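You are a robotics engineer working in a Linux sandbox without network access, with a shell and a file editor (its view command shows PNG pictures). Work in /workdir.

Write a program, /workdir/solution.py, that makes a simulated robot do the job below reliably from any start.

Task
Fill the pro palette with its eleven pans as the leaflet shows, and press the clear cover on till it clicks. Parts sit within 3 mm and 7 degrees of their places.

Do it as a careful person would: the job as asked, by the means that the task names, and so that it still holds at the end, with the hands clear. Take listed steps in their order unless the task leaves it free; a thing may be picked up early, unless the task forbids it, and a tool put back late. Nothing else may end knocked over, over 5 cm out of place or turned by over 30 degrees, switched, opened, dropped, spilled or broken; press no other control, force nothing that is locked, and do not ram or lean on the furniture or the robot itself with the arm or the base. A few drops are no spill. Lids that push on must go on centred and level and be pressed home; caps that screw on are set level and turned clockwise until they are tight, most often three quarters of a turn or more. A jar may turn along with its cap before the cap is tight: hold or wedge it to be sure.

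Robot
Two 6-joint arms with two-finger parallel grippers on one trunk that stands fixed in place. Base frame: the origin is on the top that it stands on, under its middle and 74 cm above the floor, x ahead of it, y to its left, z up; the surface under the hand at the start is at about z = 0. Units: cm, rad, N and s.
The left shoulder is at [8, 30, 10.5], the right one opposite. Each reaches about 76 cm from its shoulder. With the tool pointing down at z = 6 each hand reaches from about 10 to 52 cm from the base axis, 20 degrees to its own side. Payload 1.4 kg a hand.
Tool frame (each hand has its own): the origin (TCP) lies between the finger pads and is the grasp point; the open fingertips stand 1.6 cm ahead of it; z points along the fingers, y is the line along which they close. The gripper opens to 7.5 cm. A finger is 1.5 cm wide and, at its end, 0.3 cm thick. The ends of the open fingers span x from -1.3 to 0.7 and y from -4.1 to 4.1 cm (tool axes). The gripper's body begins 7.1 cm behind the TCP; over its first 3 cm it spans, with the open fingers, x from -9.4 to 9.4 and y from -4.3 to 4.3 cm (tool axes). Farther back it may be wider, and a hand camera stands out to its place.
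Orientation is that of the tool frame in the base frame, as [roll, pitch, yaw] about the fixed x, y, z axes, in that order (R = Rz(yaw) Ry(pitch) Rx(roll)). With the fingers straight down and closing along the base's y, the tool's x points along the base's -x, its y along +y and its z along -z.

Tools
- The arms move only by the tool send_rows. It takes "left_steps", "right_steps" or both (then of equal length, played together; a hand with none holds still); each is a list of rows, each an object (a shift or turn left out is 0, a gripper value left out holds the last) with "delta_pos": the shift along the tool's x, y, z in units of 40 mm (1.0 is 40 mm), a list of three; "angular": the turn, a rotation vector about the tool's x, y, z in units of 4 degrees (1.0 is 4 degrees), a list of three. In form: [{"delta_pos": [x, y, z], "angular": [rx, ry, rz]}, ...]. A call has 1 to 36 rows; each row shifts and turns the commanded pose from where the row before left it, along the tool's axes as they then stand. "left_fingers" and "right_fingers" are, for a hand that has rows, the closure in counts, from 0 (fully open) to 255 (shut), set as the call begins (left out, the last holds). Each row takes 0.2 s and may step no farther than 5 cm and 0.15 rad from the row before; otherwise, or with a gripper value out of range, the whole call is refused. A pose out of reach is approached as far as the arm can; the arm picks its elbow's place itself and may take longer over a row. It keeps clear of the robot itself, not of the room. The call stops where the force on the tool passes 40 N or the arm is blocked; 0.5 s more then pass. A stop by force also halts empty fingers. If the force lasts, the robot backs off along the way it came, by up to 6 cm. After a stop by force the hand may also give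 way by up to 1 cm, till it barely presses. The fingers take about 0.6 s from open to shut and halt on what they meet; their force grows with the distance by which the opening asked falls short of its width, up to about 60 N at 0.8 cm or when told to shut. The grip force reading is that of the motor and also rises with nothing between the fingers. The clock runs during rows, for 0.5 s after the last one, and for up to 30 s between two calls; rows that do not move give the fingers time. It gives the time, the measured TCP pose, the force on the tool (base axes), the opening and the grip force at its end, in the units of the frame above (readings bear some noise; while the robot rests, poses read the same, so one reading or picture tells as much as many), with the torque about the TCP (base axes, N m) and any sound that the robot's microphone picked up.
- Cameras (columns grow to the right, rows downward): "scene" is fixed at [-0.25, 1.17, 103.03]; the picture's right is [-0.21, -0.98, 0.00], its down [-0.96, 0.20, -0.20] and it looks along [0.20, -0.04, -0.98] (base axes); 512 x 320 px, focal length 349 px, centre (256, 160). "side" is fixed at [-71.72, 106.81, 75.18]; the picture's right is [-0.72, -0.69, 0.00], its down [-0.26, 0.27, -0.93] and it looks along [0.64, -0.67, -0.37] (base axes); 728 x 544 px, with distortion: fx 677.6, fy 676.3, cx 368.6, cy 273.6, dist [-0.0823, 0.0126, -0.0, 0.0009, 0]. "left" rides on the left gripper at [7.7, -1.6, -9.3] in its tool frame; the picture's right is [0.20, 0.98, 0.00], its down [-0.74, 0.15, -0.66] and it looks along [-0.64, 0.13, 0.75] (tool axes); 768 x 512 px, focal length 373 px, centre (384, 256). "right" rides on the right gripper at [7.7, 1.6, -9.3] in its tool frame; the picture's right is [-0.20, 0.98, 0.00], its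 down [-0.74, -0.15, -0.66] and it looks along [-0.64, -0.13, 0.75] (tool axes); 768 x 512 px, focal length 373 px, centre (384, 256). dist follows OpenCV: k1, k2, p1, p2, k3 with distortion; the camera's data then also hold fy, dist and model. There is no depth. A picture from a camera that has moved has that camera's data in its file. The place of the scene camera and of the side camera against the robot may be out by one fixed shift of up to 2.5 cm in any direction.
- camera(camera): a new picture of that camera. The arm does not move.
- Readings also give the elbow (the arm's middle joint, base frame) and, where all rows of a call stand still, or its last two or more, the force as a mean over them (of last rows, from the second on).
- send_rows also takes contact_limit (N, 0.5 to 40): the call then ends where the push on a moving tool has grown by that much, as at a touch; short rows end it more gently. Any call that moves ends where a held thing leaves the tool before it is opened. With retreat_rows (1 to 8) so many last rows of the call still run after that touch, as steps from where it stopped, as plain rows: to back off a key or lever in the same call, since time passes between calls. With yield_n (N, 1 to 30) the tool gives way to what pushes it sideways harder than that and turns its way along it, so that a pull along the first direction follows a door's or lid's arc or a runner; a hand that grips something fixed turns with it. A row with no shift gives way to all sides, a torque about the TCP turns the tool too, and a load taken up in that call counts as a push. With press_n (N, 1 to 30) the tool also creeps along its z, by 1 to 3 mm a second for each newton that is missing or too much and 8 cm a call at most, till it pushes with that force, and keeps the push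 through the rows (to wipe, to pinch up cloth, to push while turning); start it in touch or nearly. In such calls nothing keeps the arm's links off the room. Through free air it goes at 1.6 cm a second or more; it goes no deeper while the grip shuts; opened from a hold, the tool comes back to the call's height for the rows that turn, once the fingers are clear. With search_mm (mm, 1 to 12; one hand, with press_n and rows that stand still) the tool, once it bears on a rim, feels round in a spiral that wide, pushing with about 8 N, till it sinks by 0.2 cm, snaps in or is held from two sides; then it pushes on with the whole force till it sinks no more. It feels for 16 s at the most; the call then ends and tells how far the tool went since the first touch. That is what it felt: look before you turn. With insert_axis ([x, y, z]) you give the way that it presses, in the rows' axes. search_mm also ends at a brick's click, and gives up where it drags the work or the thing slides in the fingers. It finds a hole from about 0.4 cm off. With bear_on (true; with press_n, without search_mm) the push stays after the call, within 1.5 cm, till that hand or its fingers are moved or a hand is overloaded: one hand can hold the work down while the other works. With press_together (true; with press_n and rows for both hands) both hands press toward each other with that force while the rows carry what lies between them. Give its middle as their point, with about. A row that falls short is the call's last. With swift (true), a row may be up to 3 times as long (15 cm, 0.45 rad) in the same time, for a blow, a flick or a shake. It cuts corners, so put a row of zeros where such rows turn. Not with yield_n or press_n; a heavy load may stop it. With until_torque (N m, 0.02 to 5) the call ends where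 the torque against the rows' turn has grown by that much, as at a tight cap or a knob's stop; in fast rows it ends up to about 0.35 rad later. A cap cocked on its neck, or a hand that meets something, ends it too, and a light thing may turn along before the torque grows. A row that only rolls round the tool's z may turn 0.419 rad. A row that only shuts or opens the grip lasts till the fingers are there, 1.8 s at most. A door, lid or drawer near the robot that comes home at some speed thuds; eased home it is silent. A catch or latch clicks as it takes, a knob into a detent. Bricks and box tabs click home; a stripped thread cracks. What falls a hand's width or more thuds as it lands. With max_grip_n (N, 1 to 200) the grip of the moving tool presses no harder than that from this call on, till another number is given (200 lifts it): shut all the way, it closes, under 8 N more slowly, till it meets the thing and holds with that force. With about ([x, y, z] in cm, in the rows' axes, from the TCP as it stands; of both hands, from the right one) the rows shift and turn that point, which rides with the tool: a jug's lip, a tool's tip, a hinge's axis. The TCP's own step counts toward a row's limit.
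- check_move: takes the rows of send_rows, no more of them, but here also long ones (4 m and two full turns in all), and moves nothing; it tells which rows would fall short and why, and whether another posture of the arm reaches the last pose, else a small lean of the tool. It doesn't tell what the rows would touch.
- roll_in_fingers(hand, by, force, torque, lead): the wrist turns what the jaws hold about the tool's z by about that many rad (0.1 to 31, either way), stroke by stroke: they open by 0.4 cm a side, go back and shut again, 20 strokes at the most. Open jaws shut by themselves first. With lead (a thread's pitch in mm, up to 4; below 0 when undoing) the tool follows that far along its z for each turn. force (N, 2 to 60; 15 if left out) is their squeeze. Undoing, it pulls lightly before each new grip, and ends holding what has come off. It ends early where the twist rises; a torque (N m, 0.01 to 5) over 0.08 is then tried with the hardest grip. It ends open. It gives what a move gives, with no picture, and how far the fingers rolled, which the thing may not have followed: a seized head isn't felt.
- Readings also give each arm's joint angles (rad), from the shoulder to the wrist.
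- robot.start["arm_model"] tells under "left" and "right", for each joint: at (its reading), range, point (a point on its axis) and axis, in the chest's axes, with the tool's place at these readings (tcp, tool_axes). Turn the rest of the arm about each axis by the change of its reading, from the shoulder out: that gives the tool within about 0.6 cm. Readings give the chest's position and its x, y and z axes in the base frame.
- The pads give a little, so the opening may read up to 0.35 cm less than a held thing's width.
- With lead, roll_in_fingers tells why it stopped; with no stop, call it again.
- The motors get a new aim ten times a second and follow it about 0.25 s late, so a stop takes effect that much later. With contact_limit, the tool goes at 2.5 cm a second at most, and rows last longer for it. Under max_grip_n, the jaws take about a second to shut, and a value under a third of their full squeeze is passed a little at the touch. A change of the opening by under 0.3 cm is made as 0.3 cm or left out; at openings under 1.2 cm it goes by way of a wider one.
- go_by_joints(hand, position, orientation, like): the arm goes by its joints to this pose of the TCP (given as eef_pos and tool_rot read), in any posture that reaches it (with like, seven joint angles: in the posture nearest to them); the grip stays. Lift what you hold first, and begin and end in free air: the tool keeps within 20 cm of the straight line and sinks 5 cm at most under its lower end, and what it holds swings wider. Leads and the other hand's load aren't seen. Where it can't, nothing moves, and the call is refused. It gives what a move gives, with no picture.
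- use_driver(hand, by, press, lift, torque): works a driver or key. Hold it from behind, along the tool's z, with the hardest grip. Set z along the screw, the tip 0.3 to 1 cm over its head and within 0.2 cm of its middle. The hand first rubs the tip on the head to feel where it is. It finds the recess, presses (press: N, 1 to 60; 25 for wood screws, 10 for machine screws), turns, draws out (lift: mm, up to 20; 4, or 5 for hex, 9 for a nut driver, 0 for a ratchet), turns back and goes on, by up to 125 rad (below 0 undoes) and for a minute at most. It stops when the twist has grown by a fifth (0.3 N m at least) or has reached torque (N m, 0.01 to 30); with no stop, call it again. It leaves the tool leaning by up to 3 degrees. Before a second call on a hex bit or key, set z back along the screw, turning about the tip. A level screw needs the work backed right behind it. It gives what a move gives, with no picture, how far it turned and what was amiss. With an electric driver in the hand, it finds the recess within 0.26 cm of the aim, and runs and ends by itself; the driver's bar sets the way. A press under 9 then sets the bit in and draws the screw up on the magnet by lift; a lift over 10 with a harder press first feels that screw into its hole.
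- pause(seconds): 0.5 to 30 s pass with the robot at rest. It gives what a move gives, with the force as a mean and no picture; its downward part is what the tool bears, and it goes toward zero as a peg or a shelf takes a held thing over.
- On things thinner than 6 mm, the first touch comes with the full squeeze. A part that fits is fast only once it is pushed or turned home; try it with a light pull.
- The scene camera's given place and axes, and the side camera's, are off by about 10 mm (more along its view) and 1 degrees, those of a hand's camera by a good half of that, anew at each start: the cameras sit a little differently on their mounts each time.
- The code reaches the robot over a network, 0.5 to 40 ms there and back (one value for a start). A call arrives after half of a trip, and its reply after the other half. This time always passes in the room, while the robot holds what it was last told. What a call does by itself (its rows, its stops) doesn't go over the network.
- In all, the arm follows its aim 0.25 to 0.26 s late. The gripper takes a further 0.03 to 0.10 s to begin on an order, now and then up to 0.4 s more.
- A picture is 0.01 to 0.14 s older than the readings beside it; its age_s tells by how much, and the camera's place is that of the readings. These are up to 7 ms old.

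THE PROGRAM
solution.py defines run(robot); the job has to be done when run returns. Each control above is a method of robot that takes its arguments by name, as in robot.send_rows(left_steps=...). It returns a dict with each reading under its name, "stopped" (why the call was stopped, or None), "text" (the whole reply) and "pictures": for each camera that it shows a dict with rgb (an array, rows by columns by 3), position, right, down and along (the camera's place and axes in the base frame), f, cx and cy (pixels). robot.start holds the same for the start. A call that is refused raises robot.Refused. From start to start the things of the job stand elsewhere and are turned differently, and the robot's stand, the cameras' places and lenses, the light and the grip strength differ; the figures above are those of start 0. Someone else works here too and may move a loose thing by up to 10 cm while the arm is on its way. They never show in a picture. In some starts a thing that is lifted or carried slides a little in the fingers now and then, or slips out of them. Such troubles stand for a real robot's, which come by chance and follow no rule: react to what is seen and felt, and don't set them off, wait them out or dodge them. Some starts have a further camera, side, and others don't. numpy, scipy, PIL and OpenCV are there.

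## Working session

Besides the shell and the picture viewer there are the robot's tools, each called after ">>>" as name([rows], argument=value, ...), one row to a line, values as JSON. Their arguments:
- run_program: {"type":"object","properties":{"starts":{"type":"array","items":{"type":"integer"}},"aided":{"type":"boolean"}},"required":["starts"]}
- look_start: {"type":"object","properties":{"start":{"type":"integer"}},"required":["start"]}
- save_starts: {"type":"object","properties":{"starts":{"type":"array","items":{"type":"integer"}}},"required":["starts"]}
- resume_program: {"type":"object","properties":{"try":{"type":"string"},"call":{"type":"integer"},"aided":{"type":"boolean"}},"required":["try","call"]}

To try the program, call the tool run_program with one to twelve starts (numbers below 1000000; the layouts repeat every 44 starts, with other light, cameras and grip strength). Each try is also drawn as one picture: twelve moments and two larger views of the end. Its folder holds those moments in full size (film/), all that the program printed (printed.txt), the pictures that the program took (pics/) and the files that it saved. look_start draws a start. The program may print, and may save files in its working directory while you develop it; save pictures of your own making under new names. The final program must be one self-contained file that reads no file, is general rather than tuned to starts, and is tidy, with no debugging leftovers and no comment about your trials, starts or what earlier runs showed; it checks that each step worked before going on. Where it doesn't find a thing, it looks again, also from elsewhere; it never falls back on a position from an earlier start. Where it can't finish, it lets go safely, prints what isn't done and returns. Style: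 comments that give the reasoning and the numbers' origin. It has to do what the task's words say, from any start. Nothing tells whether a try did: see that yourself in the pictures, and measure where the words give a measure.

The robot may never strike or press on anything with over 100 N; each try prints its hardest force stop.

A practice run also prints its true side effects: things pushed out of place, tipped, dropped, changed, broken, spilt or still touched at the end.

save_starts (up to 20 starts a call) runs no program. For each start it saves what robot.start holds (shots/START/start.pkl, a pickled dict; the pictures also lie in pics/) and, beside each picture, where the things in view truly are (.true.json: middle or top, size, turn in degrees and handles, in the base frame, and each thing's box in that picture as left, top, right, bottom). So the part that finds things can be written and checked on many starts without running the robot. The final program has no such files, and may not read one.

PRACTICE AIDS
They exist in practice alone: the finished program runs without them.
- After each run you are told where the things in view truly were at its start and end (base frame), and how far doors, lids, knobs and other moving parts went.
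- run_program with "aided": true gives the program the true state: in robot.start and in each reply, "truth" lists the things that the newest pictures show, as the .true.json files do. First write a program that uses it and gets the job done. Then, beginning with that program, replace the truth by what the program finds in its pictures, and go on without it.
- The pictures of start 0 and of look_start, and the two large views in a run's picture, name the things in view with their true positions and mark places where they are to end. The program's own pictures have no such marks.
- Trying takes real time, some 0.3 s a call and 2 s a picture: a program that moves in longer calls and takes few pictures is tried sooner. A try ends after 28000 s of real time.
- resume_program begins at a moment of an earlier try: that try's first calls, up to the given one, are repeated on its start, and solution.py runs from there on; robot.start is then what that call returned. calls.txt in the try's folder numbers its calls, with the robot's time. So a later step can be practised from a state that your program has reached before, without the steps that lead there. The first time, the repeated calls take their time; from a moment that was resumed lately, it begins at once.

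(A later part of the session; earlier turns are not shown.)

View /workdir/dev/a.png

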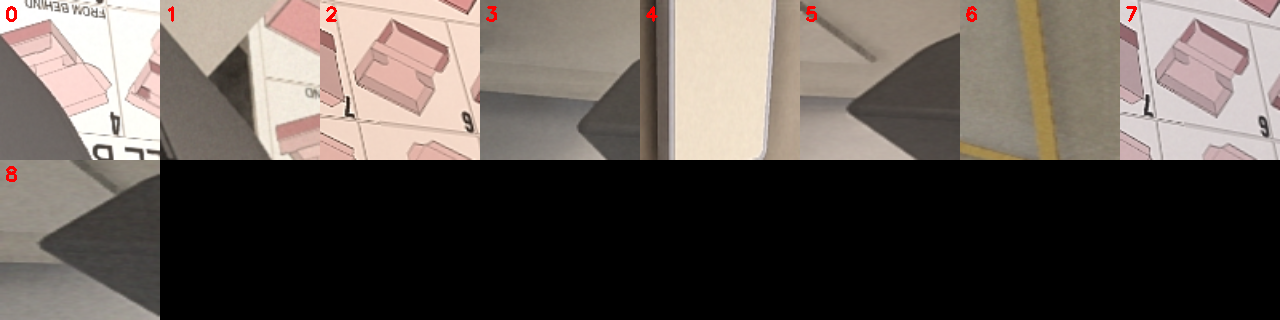

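```bash
cd /workdir && ls -la src dev && cat src/a_geom.py src/b_things.py
```

```text
dev:
total 15820
drwxr-xr-x 2 agent agent    4096 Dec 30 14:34 .
drwxr-xr-x 8 agent agent    4096 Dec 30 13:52 ..
-rw-r--r-- 1 agent agent  293723 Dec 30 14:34 a.png
-rw-r--r-- 1 agent agent  856235 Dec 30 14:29 b.png
-rw-r--r-- 1 agent agent    4053 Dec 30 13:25 ba1.pkl
-rw-r--r-- 1 agent agent    3754 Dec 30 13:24 ba1.py
-rw-r--r-- 1 agent agent    4087 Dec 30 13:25 ba2.pkl
-rw-r--r-- 1 agent agent     887 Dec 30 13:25 ba2.py
-rw-r--r-- 1 agent agent     379 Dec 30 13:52 build.py
-rw-r--r-- 1 agent agent 1941161 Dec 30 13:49 c.png
-rw-r--r-- 1 agent agent    1088 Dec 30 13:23 common.py
-rw-r--r-- 1 agent agent    4886 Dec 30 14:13 e.py
-rw-r--r-- 1 agent agent    1179 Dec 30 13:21 e1.py
-rw-r--r-- 1 agent agent    1029 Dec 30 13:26 e2.py
-rw-r--r-- 1 agent agent     727 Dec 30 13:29 e3.py
-rw-r--r-- 1 agent agent    1916 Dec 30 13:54 e4.py
-rw-r--r-- 1 agent agent    2992 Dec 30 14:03 e5.py
-rw-r--r-- 1 agent agent    1903 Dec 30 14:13 e6.py
-rw-r--r-- 1 agent agent     318 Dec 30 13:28 fing.pkl
-rw-r--r-- 1 agent agent    1260 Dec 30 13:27 fing.py
-rw-r--r-- 1 agent agent    3844 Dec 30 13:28 fing2.py
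-rw-r--r-- 1 agent agent    1537 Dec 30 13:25 kf.py
-rw-r--r-- 1 agent agent    1225 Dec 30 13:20 kin.py
-rw-r--r-- 1 agent agent    3523 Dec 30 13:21 lib0.py
-rw-r--r-- 1 agent agent 3183377 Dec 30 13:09 m0.png
-rw-r--r-- 1 agent agent 3246969 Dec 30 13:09 m1.png
-rw-r--r-- 1 agent agent 3299419 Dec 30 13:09 m2.png
-rw-r--r-- 1 agent agent 3192596 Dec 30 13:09 m3.png
-rw-r--r-- 1 agent agent     487 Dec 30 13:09 mont.py
-rw-r--r-- 1 agent agent   16733 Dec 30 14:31 mounts.pkl
-rw-r--r-- 1 agent agent    1512 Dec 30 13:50 pf.py
-rw-r--r-- 1 agent agent     357 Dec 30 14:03 pr.sh
-rw-r--r-- 1 agent agent     657 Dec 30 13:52 t1.py
-rw-r--r-- 1 agent agent    2501 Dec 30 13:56 t2.py
-rw-r--r-- 1 agent agent     698 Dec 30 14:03 t3.py
-rw-r--r-- 1 agent agent    1199 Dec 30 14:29 t4.py
-rw-r--r-- 1 agent agent    1885 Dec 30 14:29 t5.py
-rw-r--r-- 1 agent agent    1506 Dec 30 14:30 t6.py
-rw-r--r-- 1 agent agent    1815 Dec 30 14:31 t7.py
-rw-r--r-- 1 agent agent    1672 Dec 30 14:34 t8.py
-rw-r--r-- 1 agent agent     459 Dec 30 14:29 v1.py
-rw-r--r-- 1 agent agent     367 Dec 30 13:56 v2.py
-rw-r--r-- 1 agent agent    2362 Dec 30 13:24 vis0.py
-rw-r--r-- 1 agent agent    2983 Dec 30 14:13 x_common.py

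src:
total 64
drwxr-xr-x 2 agent agent  4096 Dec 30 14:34 .
drwxr-xr-x 8 agent agent  4096 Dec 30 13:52 ..
-rw-r--r-- 1 agent agent  4813 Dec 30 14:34 a_geom.py
-rw-r--r-- 1 agent agent  5002 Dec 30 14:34 b_things.py
-rw-r--r-- 1 agent agent  8742 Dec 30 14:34 c_vision.py
-rw-r--r-- 1 agent agent  8277 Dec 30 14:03 d_arm.py
-rw-r--r-- 1 agent agent 13124 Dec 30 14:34 e_find.py
import functools
import itertools

import cv2
import numpy as np
from scipy.spatial.transform import Rotation

DEG = np.pi / 180


# ---------------------------------------------------------------- poses

def rx(a):
    c, s = np.cos(a), np.sin(a)
    return np.array([[1, 0, 0], [0, c, -s], [0, s, c]])


def ry(a):
    c, s = np.cos(a), np.sin(a)
    return np.array([[c, 0, s], [0, 1, 0], [-s, 0, c]])


def rz(a):
    c, s = np.cos(a), np.sin(a)
    return np.array([[c, -s, 0], [s, c, 0], [0, 0, 1]])


def frame(R=np.eye(3), p=(0, 0, 0)):
    T = np.eye(4)
    T[:3, :3], T[:3, 3] = R, p
    return T


def shift(x=0, y=0, z=0):
    return frame(p=(x, y, z))


def inv(T):
    return frame(T[:3, :3].T, -T[:3, :3].T @ T[:3, 3])


def apply(T, points):
    return np.asarray(points) @ T[:3, :3].T + T[:3, 3]


def to_pose(d):
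    """The pose of a shift (cm) and a rotation vector (rad)."""
    return frame(cv2.Rodrigues(np.array(d[3:], float))[0], d[:3])


def to_vector(T):
    return np.r_[T[:3, 3], Rotation.from_matrix(T[:3, :3]).as_rotvec()]


def yaw_of(T):
    return np.arctan2(T[1, 0], T[0, 0])


def tilt_of(T):
    return np.arccos(np.clip(T[2, 2], -1, 1))


def wrap(a, period=2 * np.pi):
    return (a + period / 2) % period - period / 2


def unit(v):
    v = np.asarray(v, float)
    return v / np.maximum(np.linalg.norm(v, axis=-1, keepdims=True), 1e-9)


def grid(*axes):
    return np.stack(np.meshgrid(*axes), -1).reshape(-1, len(axes))


def span(half, step):
    return np.arange(-round(half / step), round(half / step) + 1) * step


def level(T):
    return frame(rz(yaw_of(T)), T[:3, 3])


def pointing_down(yaw, pitch=0.0):
    """Tool axes with the fingers down; the hand faces `yaw`, and `pitch` swings the tips that way."""
    return rz(yaw) @ ry(-pitch) @ np.diag([-1.0, 1, -1])


# ---------------------------------------------------------------- arm geometry
# Lengths and joint ranges are those of robot.start["arm_model"]; the arms mirror each other.

SIDE = {"left": 1.0, "right": -1.0}
UPPER_ARM, FOREARM, WRIST, HAND = 26.4, (24.5, 6.0), 7.4, (16.63, 4.4)
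Q_LOW = np.array([-2.583, -1.536, 0.035, -1.536, 0.035, -2.059])
Q_HIGH = np.array([3.019, 2.059, 3.054, 1.536, 3.107, 2.059])
TOOL_IN_FLANGE = np.array([[0, 0, 1.0], [0, 1, 0], [-1, 0, 0]])


def shoulder(hand):
    return np.array([6, 30 * SIDE[hand], 10.49])


def chain(hand, q):
    """The tool's pose, and a point on and the direction of each joint's axis."""
    s = SIDE[hand]
    R1 = rz(-s * q[0])
    p2 = shoulder(hand) + R1 @ [2, 0, 0]
    R2 = R1 @ ry(q[1])
    p3 = p2 + R2 @ [0, 0, UPPER_ARM]
    R3 = R2 @ ry(q[2] - np.pi / 2)
    p4 = p3 + R3 @ [FOREARM[0], 0, FOREARM[1]]
    R4 = R3 @ ry(q[3])
    p5 = p4 + R4 @ [WRIST, 0, 0]
    R5 = R4 @ rz(s * (q[4] - np.pi / 2))
    R6 = R5 @ rx(-s * q[5])
    tool = frame(R6 @ TOOL_IN_FLANGE, p5 + R6 @ [HAND[0], 0, -HAND[1]])
    points = np.array([shoulder(hand), p2, p3, p4, p5, p5])
    axes = np.array([[0, 0, -s], R1[:, 1], R1[:, 1], R1[:, 1], s * R4[:, 2], -s * R5[:, 0]])
    return tool, points, axes


def forward(hand, q):
    return chain(hand, q)[0]


def inverse(hand, T):
    """The elbow-up joint angles for a tool pose, or None beyond the arm's length."""
    s, R = SIDE[hand], T[:3, :3]
    wrist = T[:3, 3] - HAND[0] * R[:, 2] - HAND[1] * R[:, 0] - shoulder(hand)
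    swing = np.arctan2(wrist[1], wrist[0])
    M = rz(-swing) @ R @ TOOL_IN_FLANGE.T
    dip = np.arctan2(-M[2, 0], M[0, 0])
    r = np.hypot(wrist[0], wrist[1]) - 2 - WRIST * np.cos(dip)
    z = wrist[2] + WRIST * np.sin(dip)
    fore = np.hypot(*FOREARM)
    cosine = (r * r + z * z - UPPER_ARM ** 2 - fore ** 2) / (2 * UPPER_ARM * fore)
    if abs(cosine) > 1:
        return None
    bend = np.arccos(cosine)
    q2 = np.arctan2(r, z) - np.arctan2(fore * np.sin(bend), UPPER_ARM + fore * cosine)
    q3 = bend + np.arctan2(FOREARM[1], FOREARM[0])
    return np.array([-s * swing, q2, q3, dip - q2 - q3 + np.pi / 2,
                     np.pi / 2 + s * np.arcsin(np.clip(M[1, 0], -1, 1)), -s * np.arctan2(-M[1, 2], M[1, 1])])


def gravity_torque(hand, q):
    """Rough joint torques (N m) from the links' weight; only their pattern matters, for the sag."""
    tool, p, axes = chain(hand, q)
    centres = np.array([(p[1] + p[2]) / 2, (p[2] + p[3]) / 2, (p[3] + p[4]) / 2, p[4], apply(tool, [-4, 0, -10])])
    weights = 9.81 * np.array([1.5, 1.0, 0.45, 0.4, 0.8])
    torque = np.zeros(6)
    for j in range(1, 6):
        lever = weights[j - 1:] @ (centres[j - 1:] - p[j]) / 100
        torque[j] = lever[0] * axes[j, 1] - lever[1] * axes[j, 0]
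    return torque


def jacobian(hand, q, at):
    """Shift of the point `at` and turn (base axes) for a radian of each joint."""
    _, p, axes = chain(hand, q)
    return np.vstack([np.cross(axes, at - p).T, axes.T])


# ---------------------------------------------------------------- the things
# Sizes (cm) were measured in hand-camera pictures. Each thing's frame has z up and its origin in
# the middle of its top face; the leaflet's lies in the middle of its foot.

BOARD_TOP = 0.8
BOARD_HALF, BOARD_MIDDLE = (14.0, 28.0), 5.0   # its brackets hold the palette 5 cm off its middle
PALETTE_TOP = 2.8
INSERT_HALF = (6.265, 9.465)      # the palette's raised middle, which holds the wells
CASE_HALF = (6.6, 9.8)            # the palette's outline, and the cover's
CASE_EDGE = 0.95                  # how far under the top that outline shows
PAN_HEIGHT = 1.4
PAN_RIM = 0.15                    # bare metal round the colour
WELL_PLAY = 0.04                  # a well is this much wider than its pan on each side
SEAT_DEPTH = 0.6                  # how far a pan sinks into its well, and the cover over the insert
COVER_HEIGHT = 2.0                # without its handle
BAND_WIDTH = 0.32                 # the gold frame on its top
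HANDLE_HALF, HANDLE_HEIGHT = (0.8, 2.25), 1.4
GOLD = np.array([178.0, 155, 88])
LEAFLET_HALF, LEAFLET_LENGTH, LEAFLET_LEAN = 21.0, 30.7, 30 * DEG
# The leaflet's eight pictures: from, to (to the left), from, to (up the sheet), darkness.
LEAFLET_PRINT = [(11.3, 20, 3, 11.3, 0.45), (1, 9.4, 3.5, 7.5, 0.3), (-9.2, -0.9, 5.2, 9.7, 0.6),
                 (-19.7, -10.6, 3.9, 10, 0.65), (11, 19, 17.2, 22, 0.8), (1, 9.3, 16.9, 22, 0.45),
                 (-9.2, -0.9, 16.9, 22, 0.45), (-19.2, -10.9, 16.9, 22, 0.45)]


def circle(radius, z=0.0, count=40):
    """Points on an outline and their outward normals."""
    a = (np.arange(count) + 0.5) * 2 * np.pi / count
    out = np.c_[np.cos(a), np.sin(a), np.zeros(count)]
    return radius * out + [0, 0, z], out


def rectangle(half_x, half_y, z=0.0, count=10, corner=0.3):
    """As circle(), with `count` points a side and none within `corner` of a corner."""
    points, normals = [], []
    for nx, ny in ((1, 0), (0, 1), (-1, 0), (0, -1)):
        along = np.linspace(-1, 1, count)[:, None] * ((half_y if nx else half_x) - corner)
        points.append([nx * half_x, ny * half_y, z] + along * [-ny, nx, 0])
        normals.append(np.tile([nx, ny, 0.0], (count, 1)))
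    return np.vstack(points), np.vstack(normals)


class Part:
    """A pan or the cover: a flat block that has a seat on the palette."""

    def __init__(self, name, colour, half, height, seat, is_round=False):
        self.name, self.colour, self.half, self.height = name, np.array(colour, float), half, height
        self.is_round = is_round
        self.seat = shift(*seat, height - SEAT_DEPTH)  # its pose in the palette's frame when it is home
        self.pose = None                               # where it was last seen, in the base frame
        self.range = np.inf                            # and from how far
        self.seated = False

    def outline(self, grow=0.0, z=0.0):
        if self.is_round:
            return circle(self.half[0] + grow, z)
        return rectangle(self.half[0] + grow, self.half[1] + grow, z)

    def hull(self, grow=0.0):
        if self.is_round:
            ring = circle(self.half[0] + grow, 0, 12)[0]
        else:
            ring = rectangle(self.half[0] + grow, self.half[1] + grow, 0, 4, 0)[0]
        return np.vstack([ring, ring - [0, 0, self.height]])

    @property
    def symmetry(self):
        """The turns about z after which it looks the same."""
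        count = 24 if self.is_round else 4 if self.half[0] == self.half[1] else 2
        return np.arange(count) * 2 * np.pi / count


def make_pans():
    """The pans in the leaflet's order (its steps 2 to 5), each with the well that it shows for it.

    The palette's x runs from the row of small round wells to the big ones. The colours are RGB
    in pictures that are balanced so that the fingers come out grey.
    """
    small, big, oblong = (1.4, 1.4), (2.6, 2.6), (1.4, 2.6)
    table = [("highlighter", (218, 213, 197), oblong, (4.1, -6.4), False),
             ("contour", (82, 56, 47), oblong, (4.1, -0.2), False),
             ("face powder", (174, 147, 117), big, (3.0, 6.3), True),
             ("orange lip", (190, 106, 51), small, (0, -7.6), False),
             ("pink lip", (203, 126, 164), small, (0, -3.3), False),
             ("red lip", (148, 47, 53), small, (0, 1.0), False),
             ("green shadow", (89, 119, 47), small, (-4.2, 0), True),
             ("purple shadow", (97, 60, 144), small, (-4.2, 3.8), True),
             ("teal shadow", (43, 133, 134), small, (-4.2, 7.6), True),
             ("yellow shadow", (200, 173, 49), small, (-4.2, -7.6), True),
             ("blue shadow", (49, 69, 148), small, (-4.2, -3.8), True)]
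    return [Part(name + " pan", colour, half, PAN_HEIGHT, well, is_round) for name, colour, half, well, is_round in table]


def on_leaflet(left, up):
    """Points of the leaning sheet in the leaflet's frame."""
    return np.c_[up * np.sin(LEAFLET_LEAN), left, up * np.cos(LEAFLET_LEAN)]
```

```bash
cd /workdir && cat src/c_vision.py src/d_arm.py
```

```text
# ---------------------------------------------------------------- fitting models to edges

FOCAL, CENTRE, WIDTH, HEIGHT = 373.0, np.array([383.5, 255.5]), 768, 512
GREY = np.ones(3) / 3


def project(points):
    return points[..., :2] / np.maximum(points[..., 2:], 0.5) * FOCAL + CENTRE


def sample(image, xy):
    xy = np.asarray(xy, np.float32)
    return cv2.remap(image, xy[..., 0], xy[..., 1], cv2.INTER_CUBIC, borderMode=cv2.BORDER_REPLICATE)


def chroma(colour):
    """The direction in RGB in which this colour differs from grey."""
    return unit(colour - np.mean(colour))


class Edges:
    """Points on a model's edges, with the edge's direction, the way out across it, and the mix
    of R, G and B that rises on that way out."""

    def __init__(self, points, out, rises, along=None):
        self.points, self.out = points, out
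        self.rises = np.broadcast_to(rises, points.shape)
        self.along = np.c_[-out[:, 1], out[:, 0], out[:, 2] * 0] if along is None else along

    def __getitem__(self, keep):
        return Edges(self.points[keep], self.out[keep], self.rises[keep], self.along[keep])

    def __add__(self, other):
        return Edges(*(np.vstack([getattr(self, k), getattr(other, k)]) for k in ("points", "out", "rises", "along")))

    def in_picture(self, T):
        """Pixel places and outward pixel normals when the model stands at T before the camera."""
        u = project(apply(T, self.points))
        t = project(apply(T, self.points + 0.01 * self.along)) - u
        n = unit(np.c_[t[:, 1], -t[:, 0]])
        out = project(apply(T, self.points + 0.01 * self.out)) - u
        return u, n * np.sign((n * out).sum(1))[:, None]


def cover_up(mask, points, margin=3):
    """Marks in the mask what the hull of these points (camera frame) hides."""
    if (points[:, 2] > 1).all():
        hull = cv2.convexHull(np.round(project(points)).astype(np.int32))
        cv2.fillConvexPoly(mask, hull, 1)
        cv2.polylines(mask, [hull], True, 1, 2 * margin)


def visible(mask, u):
    x, y = np.round(np.clip(u, 0, [WIDTH - 1, HEIGHT - 1])).astype(int).T
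    return (x > 3) & (x < WIDTH - 4) & (y > 3) & (y < HEIGHT - 4) & (mask[y, x] == 0)


def find_edges(image, u, n, rises, reach):
    """How far along its normal the steepest rise lies from each point (px), and how steep it is."""
    s = np.arange(-reach - 1, reach + 1.01, 0.5)
    line = u[:, None] + s[None, :, None] * n[:, None]
    side = np.c_[-n[:, 1], n[:, 0]][:, None]
    profile = np.einsum("ijk,ik->ij", sum(sample(image, line + a * side) for a in (-1.2, 0, 1.2)) / 3, rises)
    slope, s = profile[:, 2:] - profile[:, :-2], s[1:-1]
    peak = (slope[:, 1:-1] >= slope[:, :-2]) & (slope[:, 1:-1] >= slope[:, 2:])
    score = np.where(peak, slope[:, 1:-1] * np.exp(-0.5 * (s[1:-1] / reach) ** 2), 0)
    rows, i = np.arange(len(u)), score.argmax(1) + 1
    before, top, after = slope[rows, i - 1], slope[rows, i], slope[rows, i + 1]
    offset = s[i] + np.clip(0.25 * (before - after) / np.minimum(before - 2 * top + after, -1e-6), -0.5, 0.5)
    return offset, np.where(score.max(1) > 0, top, 0)


class Fit:
    """A model's pose before the camera, drawn onto the picture's edges.

    `spread` says how far the guess may be out (cm and rad, in the model's axes); `reaches` are
    the search distances (px) of the passes. Afterwards `match` is the share of the visible edge
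    points that lie on an edge, `seen` their number, and `information` the inverse covariance.
    """

    def __init__(self, image, mask, edges, guess, spread, reaches, weakest=2.0):
        self.pose, self.match, self.seen, self.information = guess, 0.0, 0, np.zeros((6, 6))
        prior = np.diag(1 / np.square(spread))
        for reach in reaches:
            u, n = edges.in_picture(self.pose)
            keep = visible(mask, u) & (apply(self.pose, edges.points)[:, 2] > 2)
            self.seen = int(keep.sum())
            if self.seen < 8:
                self.match = 0.0
                return
            points, u, n = edges.points[keep], u[keep], n[keep]
            offset, strength = find_edges(image, u, n, edges.rises[keep], reach)
            target, found = u + offset[:, None] * n, strength > weakest
            # Edges are good to about 0.2 px, but neighbours err alike: count each as 0.6 px.
            sigma = max(0.6, reach / 4)
            for soft in (reach / 2, reach / 4, reach / 5, reach / 5):
                P = apply(self.pose, points)
                miss = ((project(P) - target) * n).sum(1)
                grad = FOCAL / P[:, 2:] * np.c_[n, -(n * P[:, :2]).sum(1) / P[:, 2]] @ self.pose[:3, :3]
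                J = np.c_[grad, np.cross(points, grad)]
                weight = found / (1 + (miss / soft) ** 2) / sigma ** 2
                self.information = J.T @ (weight[:, None] * J)
                pull = J.T @ (weight * miss) + prior @ to_vector(inv(guess) @ self.pose)
                self.pose = self.pose @ to_pose(-np.linalg.solve(self.information + prior, pull))
            self.match = float(np.mean(found & (np.abs(miss) < 0.8)))


def slide(image, mask, edges, poses, shifts, blur, cap):
    """A coarse, wide search: which of these poses, shifted, has the picture rise most across the edges."""
    soft = np.log(cv2.GaussianBlur(image, (0, 0), blur) + 10)
    gx, gy = (cv2.Sobel(soft, cv2.CV_32F, a, 1 - a) / 8 * (mask == 0)[..., None] for a in (1, 0))
    best, best_score = poses[0], -np.inf
    for T in poses:
        n = edges.in_picture(T)[1]
        u = project(apply(T, edges.points)[None] + shifts[:, None]).astype(np.float32)
        along_x, along_y = (cv2.remap(g, u[..., 0], u[..., 1], cv2.INTER_NEAREST) for g in (gx, gy))
        rise = np.einsum("ijk,jk->ij", along_x, n[:, :1] * edges.rises) + np.einsum("ijk,jk->ij", along_y, n[:, 1:] * edges.rises)
        score = np.clip(rise, -cap, cap).mean(1)
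        if score.max() > best_score:
            best, best_score = frame(p=shifts[score.argmax()]) @ T, score.max()
    return best


# ---------------------------------------------------------------- the fingers in the picture
# Corners of one finger as (x, outward from its pad, z) in the tool frame, triangulated from both
# hand cameras: the tip's three, then two up the edge that faces the camera, two up the far edge.
FINGER = np.array([[0.495, 0.001, 1.385], [0.565, 0.268, 1.422], [-0.541, 0, 1.37],
                   [0.575, 0.753, -1.336], [0.59, 1.859, -4.0], [-1.873, 0.008, -0.1], [-3.779, 0.14, -2.2]])
TIP = 1.4


def nominal_mount(hand):
    """The hand camera in the tool frame, as the robot's description gives it."""
    s = SIDE[hand]
    along = unit([-0.643, 0.133 * s, 0.754])
    right = np.array([0.2035 * s, 0.979, 0])
    right = unit(right - along * (right @ along))
    return frame(np.array([right, np.cross(along, right), along]).T, [7.73, -1.59 * s, -9.32])


def finger_edges(gap):
    """The outline of the open, dark fingers against a lighter ground."""
    points, along, out = [], [], []
    for s in (1, -1):
        corner = FINGER * [1, s, 1] + [0, s * gap / 2, 0]
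        for a, b, count, start, end, way in ((0, 1, 2, 0.3, 0.7, (0, 0, 1)), (1, 3, 10, 0.1, 0.93, (0, s, 0)),
                                             (3, 4, 12, 0.07, 1, (0, s, 0)), (0, 2, 5, 0.2, 0.85, (0, -s, 0)),
                                             (2, 5, 8, 0.12, 1, (0, -s, 0)), (5, 6, 8, 0, 1, (0, -s, 0))):
            points.append(corner[a] + np.linspace(start, end, count)[:, None] * (corner[b] - corner[a]))
            along += [corner[b] - corner[a]] * count
            out += [way] * count
    return Edges(np.vstack(points), np.array(out, float), GREY, np.array(along))


def finger_mask(mount, gap):
    """What the fingers and the gripper's body hide."""
    mask = np.zeros((HEIGHT, WIDTH), np.uint8)
    tip = np.vstack([FINGER[[0, 1, 2, 3, 5]], [[0.6, 0, -1.4], [-0.55, 0.27, 1.4], [-2.9, 0.75, -1.3]]])
    root = np.vstack([FINGER[[3, 4, 5, 6]], [[0.6, 0, -1.4], [0.7, 0, -6.5], [0.7, 2.6, -5.6], [-8.2, 0, -7]]])
    for s, part in itertools.product((1, -1), (tip, root)):
        cover_up(mask, apply(inv(mount), part * [1, s, 1] + [0, s * gap / 2, 0]))
    mask[430:] = 1
    return mask


def prepare(rgb):
    return cv2.GaussianBlur(np.asarray(rgb, np.float32), (0, 0), 0.6)


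def fit_mount(hand, image, gap):
    """The tool's pose before its camera, from the open fingers' outline."""
    edges, free = finger_edges(gap), np.zeros((HEIGHT, WIDTH), np.uint8)
    shifts = grid(span(1.75, 0.125), span(1.75, 0.125), span(2.2, 0.2))
    guess = slide(image, free, edges, [inv(nominal_mount(hand))], shifts, 2.5, 0.06)
    return Fit(image, free, edges, guess, [0.5, 0.5, 0.5, 0.008, 0.008, 0.008], (10, 6, 3, 2, 2), 6)


# ---------------------------------------------------------------- where the hands truly are

class Calibration:
    """A Kalman filter for what the motor readings don't tell, fed by every sight of the palette.

    For each arm: a fixed error of each joint, its sag under the arm's weight, its backlash, a
    remainder that changes as the arm moves on, and the camera's seat. Then the palette's pose.
    """
    OFFSET, SAG, BACKLASH, REST, MOUNT = (np.arange(6) + 6 * k for k in range(5))
    FIRST = {"left": 0, "right": 30}
    PALETTE = np.arange(60, 66)
    REST_SPREAD = 0.002

    def __init__(self):
        arm = np.r_[[0.02, 0.025, 0.025, 0.04, 0.04, 0.04], [0.004] * 3, [0.01] * 3, [0.003] * 6,
                    [self.REST_SPREAD] * 6, [0.02] * 3, [0.003] * 3]
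        self.x = np.zeros(66)
        self.P = np.diag(np.square(np.r_[arm, arm, np.zeros(6)]))
        self.mounts, self.palette_guess = {}, None

    def part(self, hand, name):
        return self.FIRST[hand] + name

    def pattern(self, hand, q, slack):
        """The matrix that turns the state into the six joint errors."""
        A = np.zeros((6, 66))
        for name, factor in ((self.OFFSET, 1), (self.SAG, gravity_torque(hand, q)), (self.BACKLASH, slack), (self.REST, 1)):
            A[range(6), self.part(hand, name)] = factor
        return A

    def error(self, hand, q, slack):
        return self.pattern(hand, q, slack) @ self.x

    def mount(self, hand):
        return self.mounts[hand] @ to_pose(self.x[self.part(hand, self.MOUNT)])

    @property
    def palette(self):
        return self.palette_guess @ to_pose(self.x[self.PALETTE])

    def place_palette(self, T):
        """Starts the palette anew, lying flat at about this place."""
        self.palette_guess = frame(rz(yaw_of(T)), (T[0, 3], T[1, 3], PALETTE_TOP))
        self.x[self.PALETTE] = self.P[self.PALETTE] = self.P[:, self.PALETTE] = 0
        self.P[self.PALETTE, self.PALETTE] = np.square([5, 5, 0.03, 0.002, 0.002, 0.2])

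    def moved(self, hand, by):
        """The remainder is forgotten as the joints move on."""
        rest, keep = self.part(hand, self.REST), np.exp(-np.abs(by) / 0.3 - 0.03)
        self.x[rest] *= keep
        self.P[rest] *= keep[:, None]
        self.P[:, rest] *= keep
        self.P[rest, rest] += self.REST_SPREAD ** 2 * (1 - keep ** 2)

    def predict(self, hand, q, slack):
        """The palette before the camera, and how that changes with the state."""
        A, palette = self.pattern(hand, q, slack), self.palette
        true = q + A @ self.x
        seen = inv(forward(hand, true) @ self.mount(hand)) @ palette
        H = -np.kron(np.eye(2), palette[:3, :3].T) @ jacobian(hand, true, palette[:3, 3]) @ A
        back = seen[:3, :3].T
        H[:, self.part(hand, self.MOUNT)] = -np.block([[back, back @ np.cross(np.eye(3), seen[:3, 3]).T],
                                                       [np.zeros((3, 3)), back]])
        H[:, self.PALETTE] = np.eye(6)
        return seen, H

    def update(self, hand, q, slack, fit):
        before = self.x.copy()
        for _ in range(3):
            seen, H = self.predict(hand, q, slack)
            gain = self.P @ H.T @ fit.information @ np.linalg.inv(H @ self.P @ H.T @ fit.information + np.eye(6))
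            self.x = before + gain @ (to_vector(inv(seen) @ fit.pose) + H @ (self.x - before))
        self.P -= gain @ H @ self.P
        self.P = (self.P + self.P.T) / 2


# ---------------------------------------------------------------- moving an arm

# How far each joint stays behind its command (rad) when it moves up and down: its friction.
LAG_UP = np.array([5, 14, 13, 11, 11, 13]) / 1000
LAG_DOWN = np.array([-7, -19, -18, -12, -13, -14]) / 1000
BACKLASH = 0.004
FULL_GAP = 7.5


def row(start, end):
    step = to_vector(inv(start) @ end)
    return {"delta_pos": (step[:3] / 4).tolist(), "angular": (step[3:] / (4 * DEG)).tolist()}


class Arm:
    def __init__(self, robot, hand, calibration):
        self.robot, self.hand, self.calibration = robot, hand, calibration
        self.q, self.slack = None, np.zeros(6)
        self.read(robot.start)
        self.command, self.lost = self.q.copy(), False

    def read(self, reply):
        h = self.hand
        pose = frame(Rotation.from_euler("xyz", reply[h + "_tool_rot"]).as_matrix(), reply[h + "_eef_pos"])
        q = np.array(reply[h + "_joint angles"])[[0, 1, 3, 4, 5, 6]]
        from_pose = inverse(h, pose)
        if from_pose is not None and np.abs(from_pose - q).max() < 0.004:
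            q = (q + from_pose) / 2  # both are rounded; their mean is the better
        if self.q is not None:
            self.slack = np.clip(self.slack + (q - self.q) / BACKLASH, -1, 1)
            self.calibration.moved(h, q - self.q)
        self.q, self.reply, self.gap = q, reply, reply[h + "_finger_gap"]

    @property
    def tool(self):
        """The tool's true pose."""
        return forward(self.hand, self.q + self.calibration.error(self.hand, self.q, self.slack))

    @property
    def camera(self):
        return self.tool @ self.calibration.mount(self.hand)

    def joints_for(self, T):
        """The readings at which the tool truly is at T."""
        q = inverse(self.hand, T)
        return None if q is None else q - self.calibration.error(self.hand, q, np.zeros(6))

    def send(self, commands, gap=None, **options):
        h = self.hand
        if gap is not None:
            options[h + "_fingers"] = int(np.clip(round(255 * (1 - gap / FULL_GAP)), 0, 255))
        for first in range(0, len(commands), 36):
            part = commands[first:first + 36]
            poses = [forward(h, q) for q in [self.command] + part]
            self.read(self.robot.send_rows(**{h + "_steps": [row(a, b) for a, b in zip(poses, poses[1:])]}, **options))
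            self.command = part[-1]
            if "commanded pose is now the measured one" in self.reply["text"]:
                self.command = self.q.copy()
            elif self.reply["stopped"] or "out of reach" in self.reply["text"] or "press_n" in options:
                print("STOP", self.reply["stopped"])
                self.lost = True

    def follow(self, goals, settle=3, **options):
        """Runs through these readings, each command leading its joint by the friction's lag."""
        commands, command, at, slack = [], self.command, self.q, self.slack
        backlash = self.calibration.x[self.calibration.part(self.hand, Calibration.BACKLASH)]
        for goal in goals:
            moves = np.abs(goal - backlash * slack - at) > 0.0012
            way = np.sign(goal - backlash * slack - at)
            slack = np.where(moves, way, slack)
            at = np.where(moves, goal - backlash * slack, at)
            command = np.where(moves, at + np.where(way > 0, LAG_UP, LAG_DOWN), command)
            commands.append(command)
        self.send(commands + commands[-1:] * settle, **options)

    def line(self, T, step=2.5, **options):
        """A straight move of the tool."""
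        start = self.tool
        d = to_vector(inv(start) @ T)
        count = int(max(np.linalg.norm(d[:3]) / step, np.linalg.norm(d[3:]) / 0.08)) + 1
        self.follow([self.joints_for(start @ to_pose(d * k / count)) for k in range(1, count + 1)], **options)

    def swing(self, T, **options):
        """A move that is straight in the joints."""
        goal, count = self.joints_for(T), 1
        while True:
            path = np.linspace(self.q, goal, count + 1)
            steps = np.array([to_vector(inv(forward(self.hand, a)) @ forward(self.hand, b)) for a, b in zip(path, path[1:])])
            if np.linalg.norm(steps[:, :3], axis=1).max() < 2.8 and np.linalg.norm(steps[:, 3:], axis=1).max() < 0.08:
                return self.follow(list(path[1:]), **options)
            count += 1

    def grip(self, gap, rows=4, **options):
        self.send([self.command] * rows, gap=gap, **options)

    def resync(self):
        q = self.q.copy()
        T = forward(self.hand, q)
        self.read(self.robot.go_by_joints(hand=self.hand, position=T[:3, 3].tolist(), like=np.insert(q, 2, 0).tolist(),
                                          orientation=Rotation.from_matrix(T[:3, :3]).as_euler("xyz").tolist()))
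        self.command, self.lost = q, False
```

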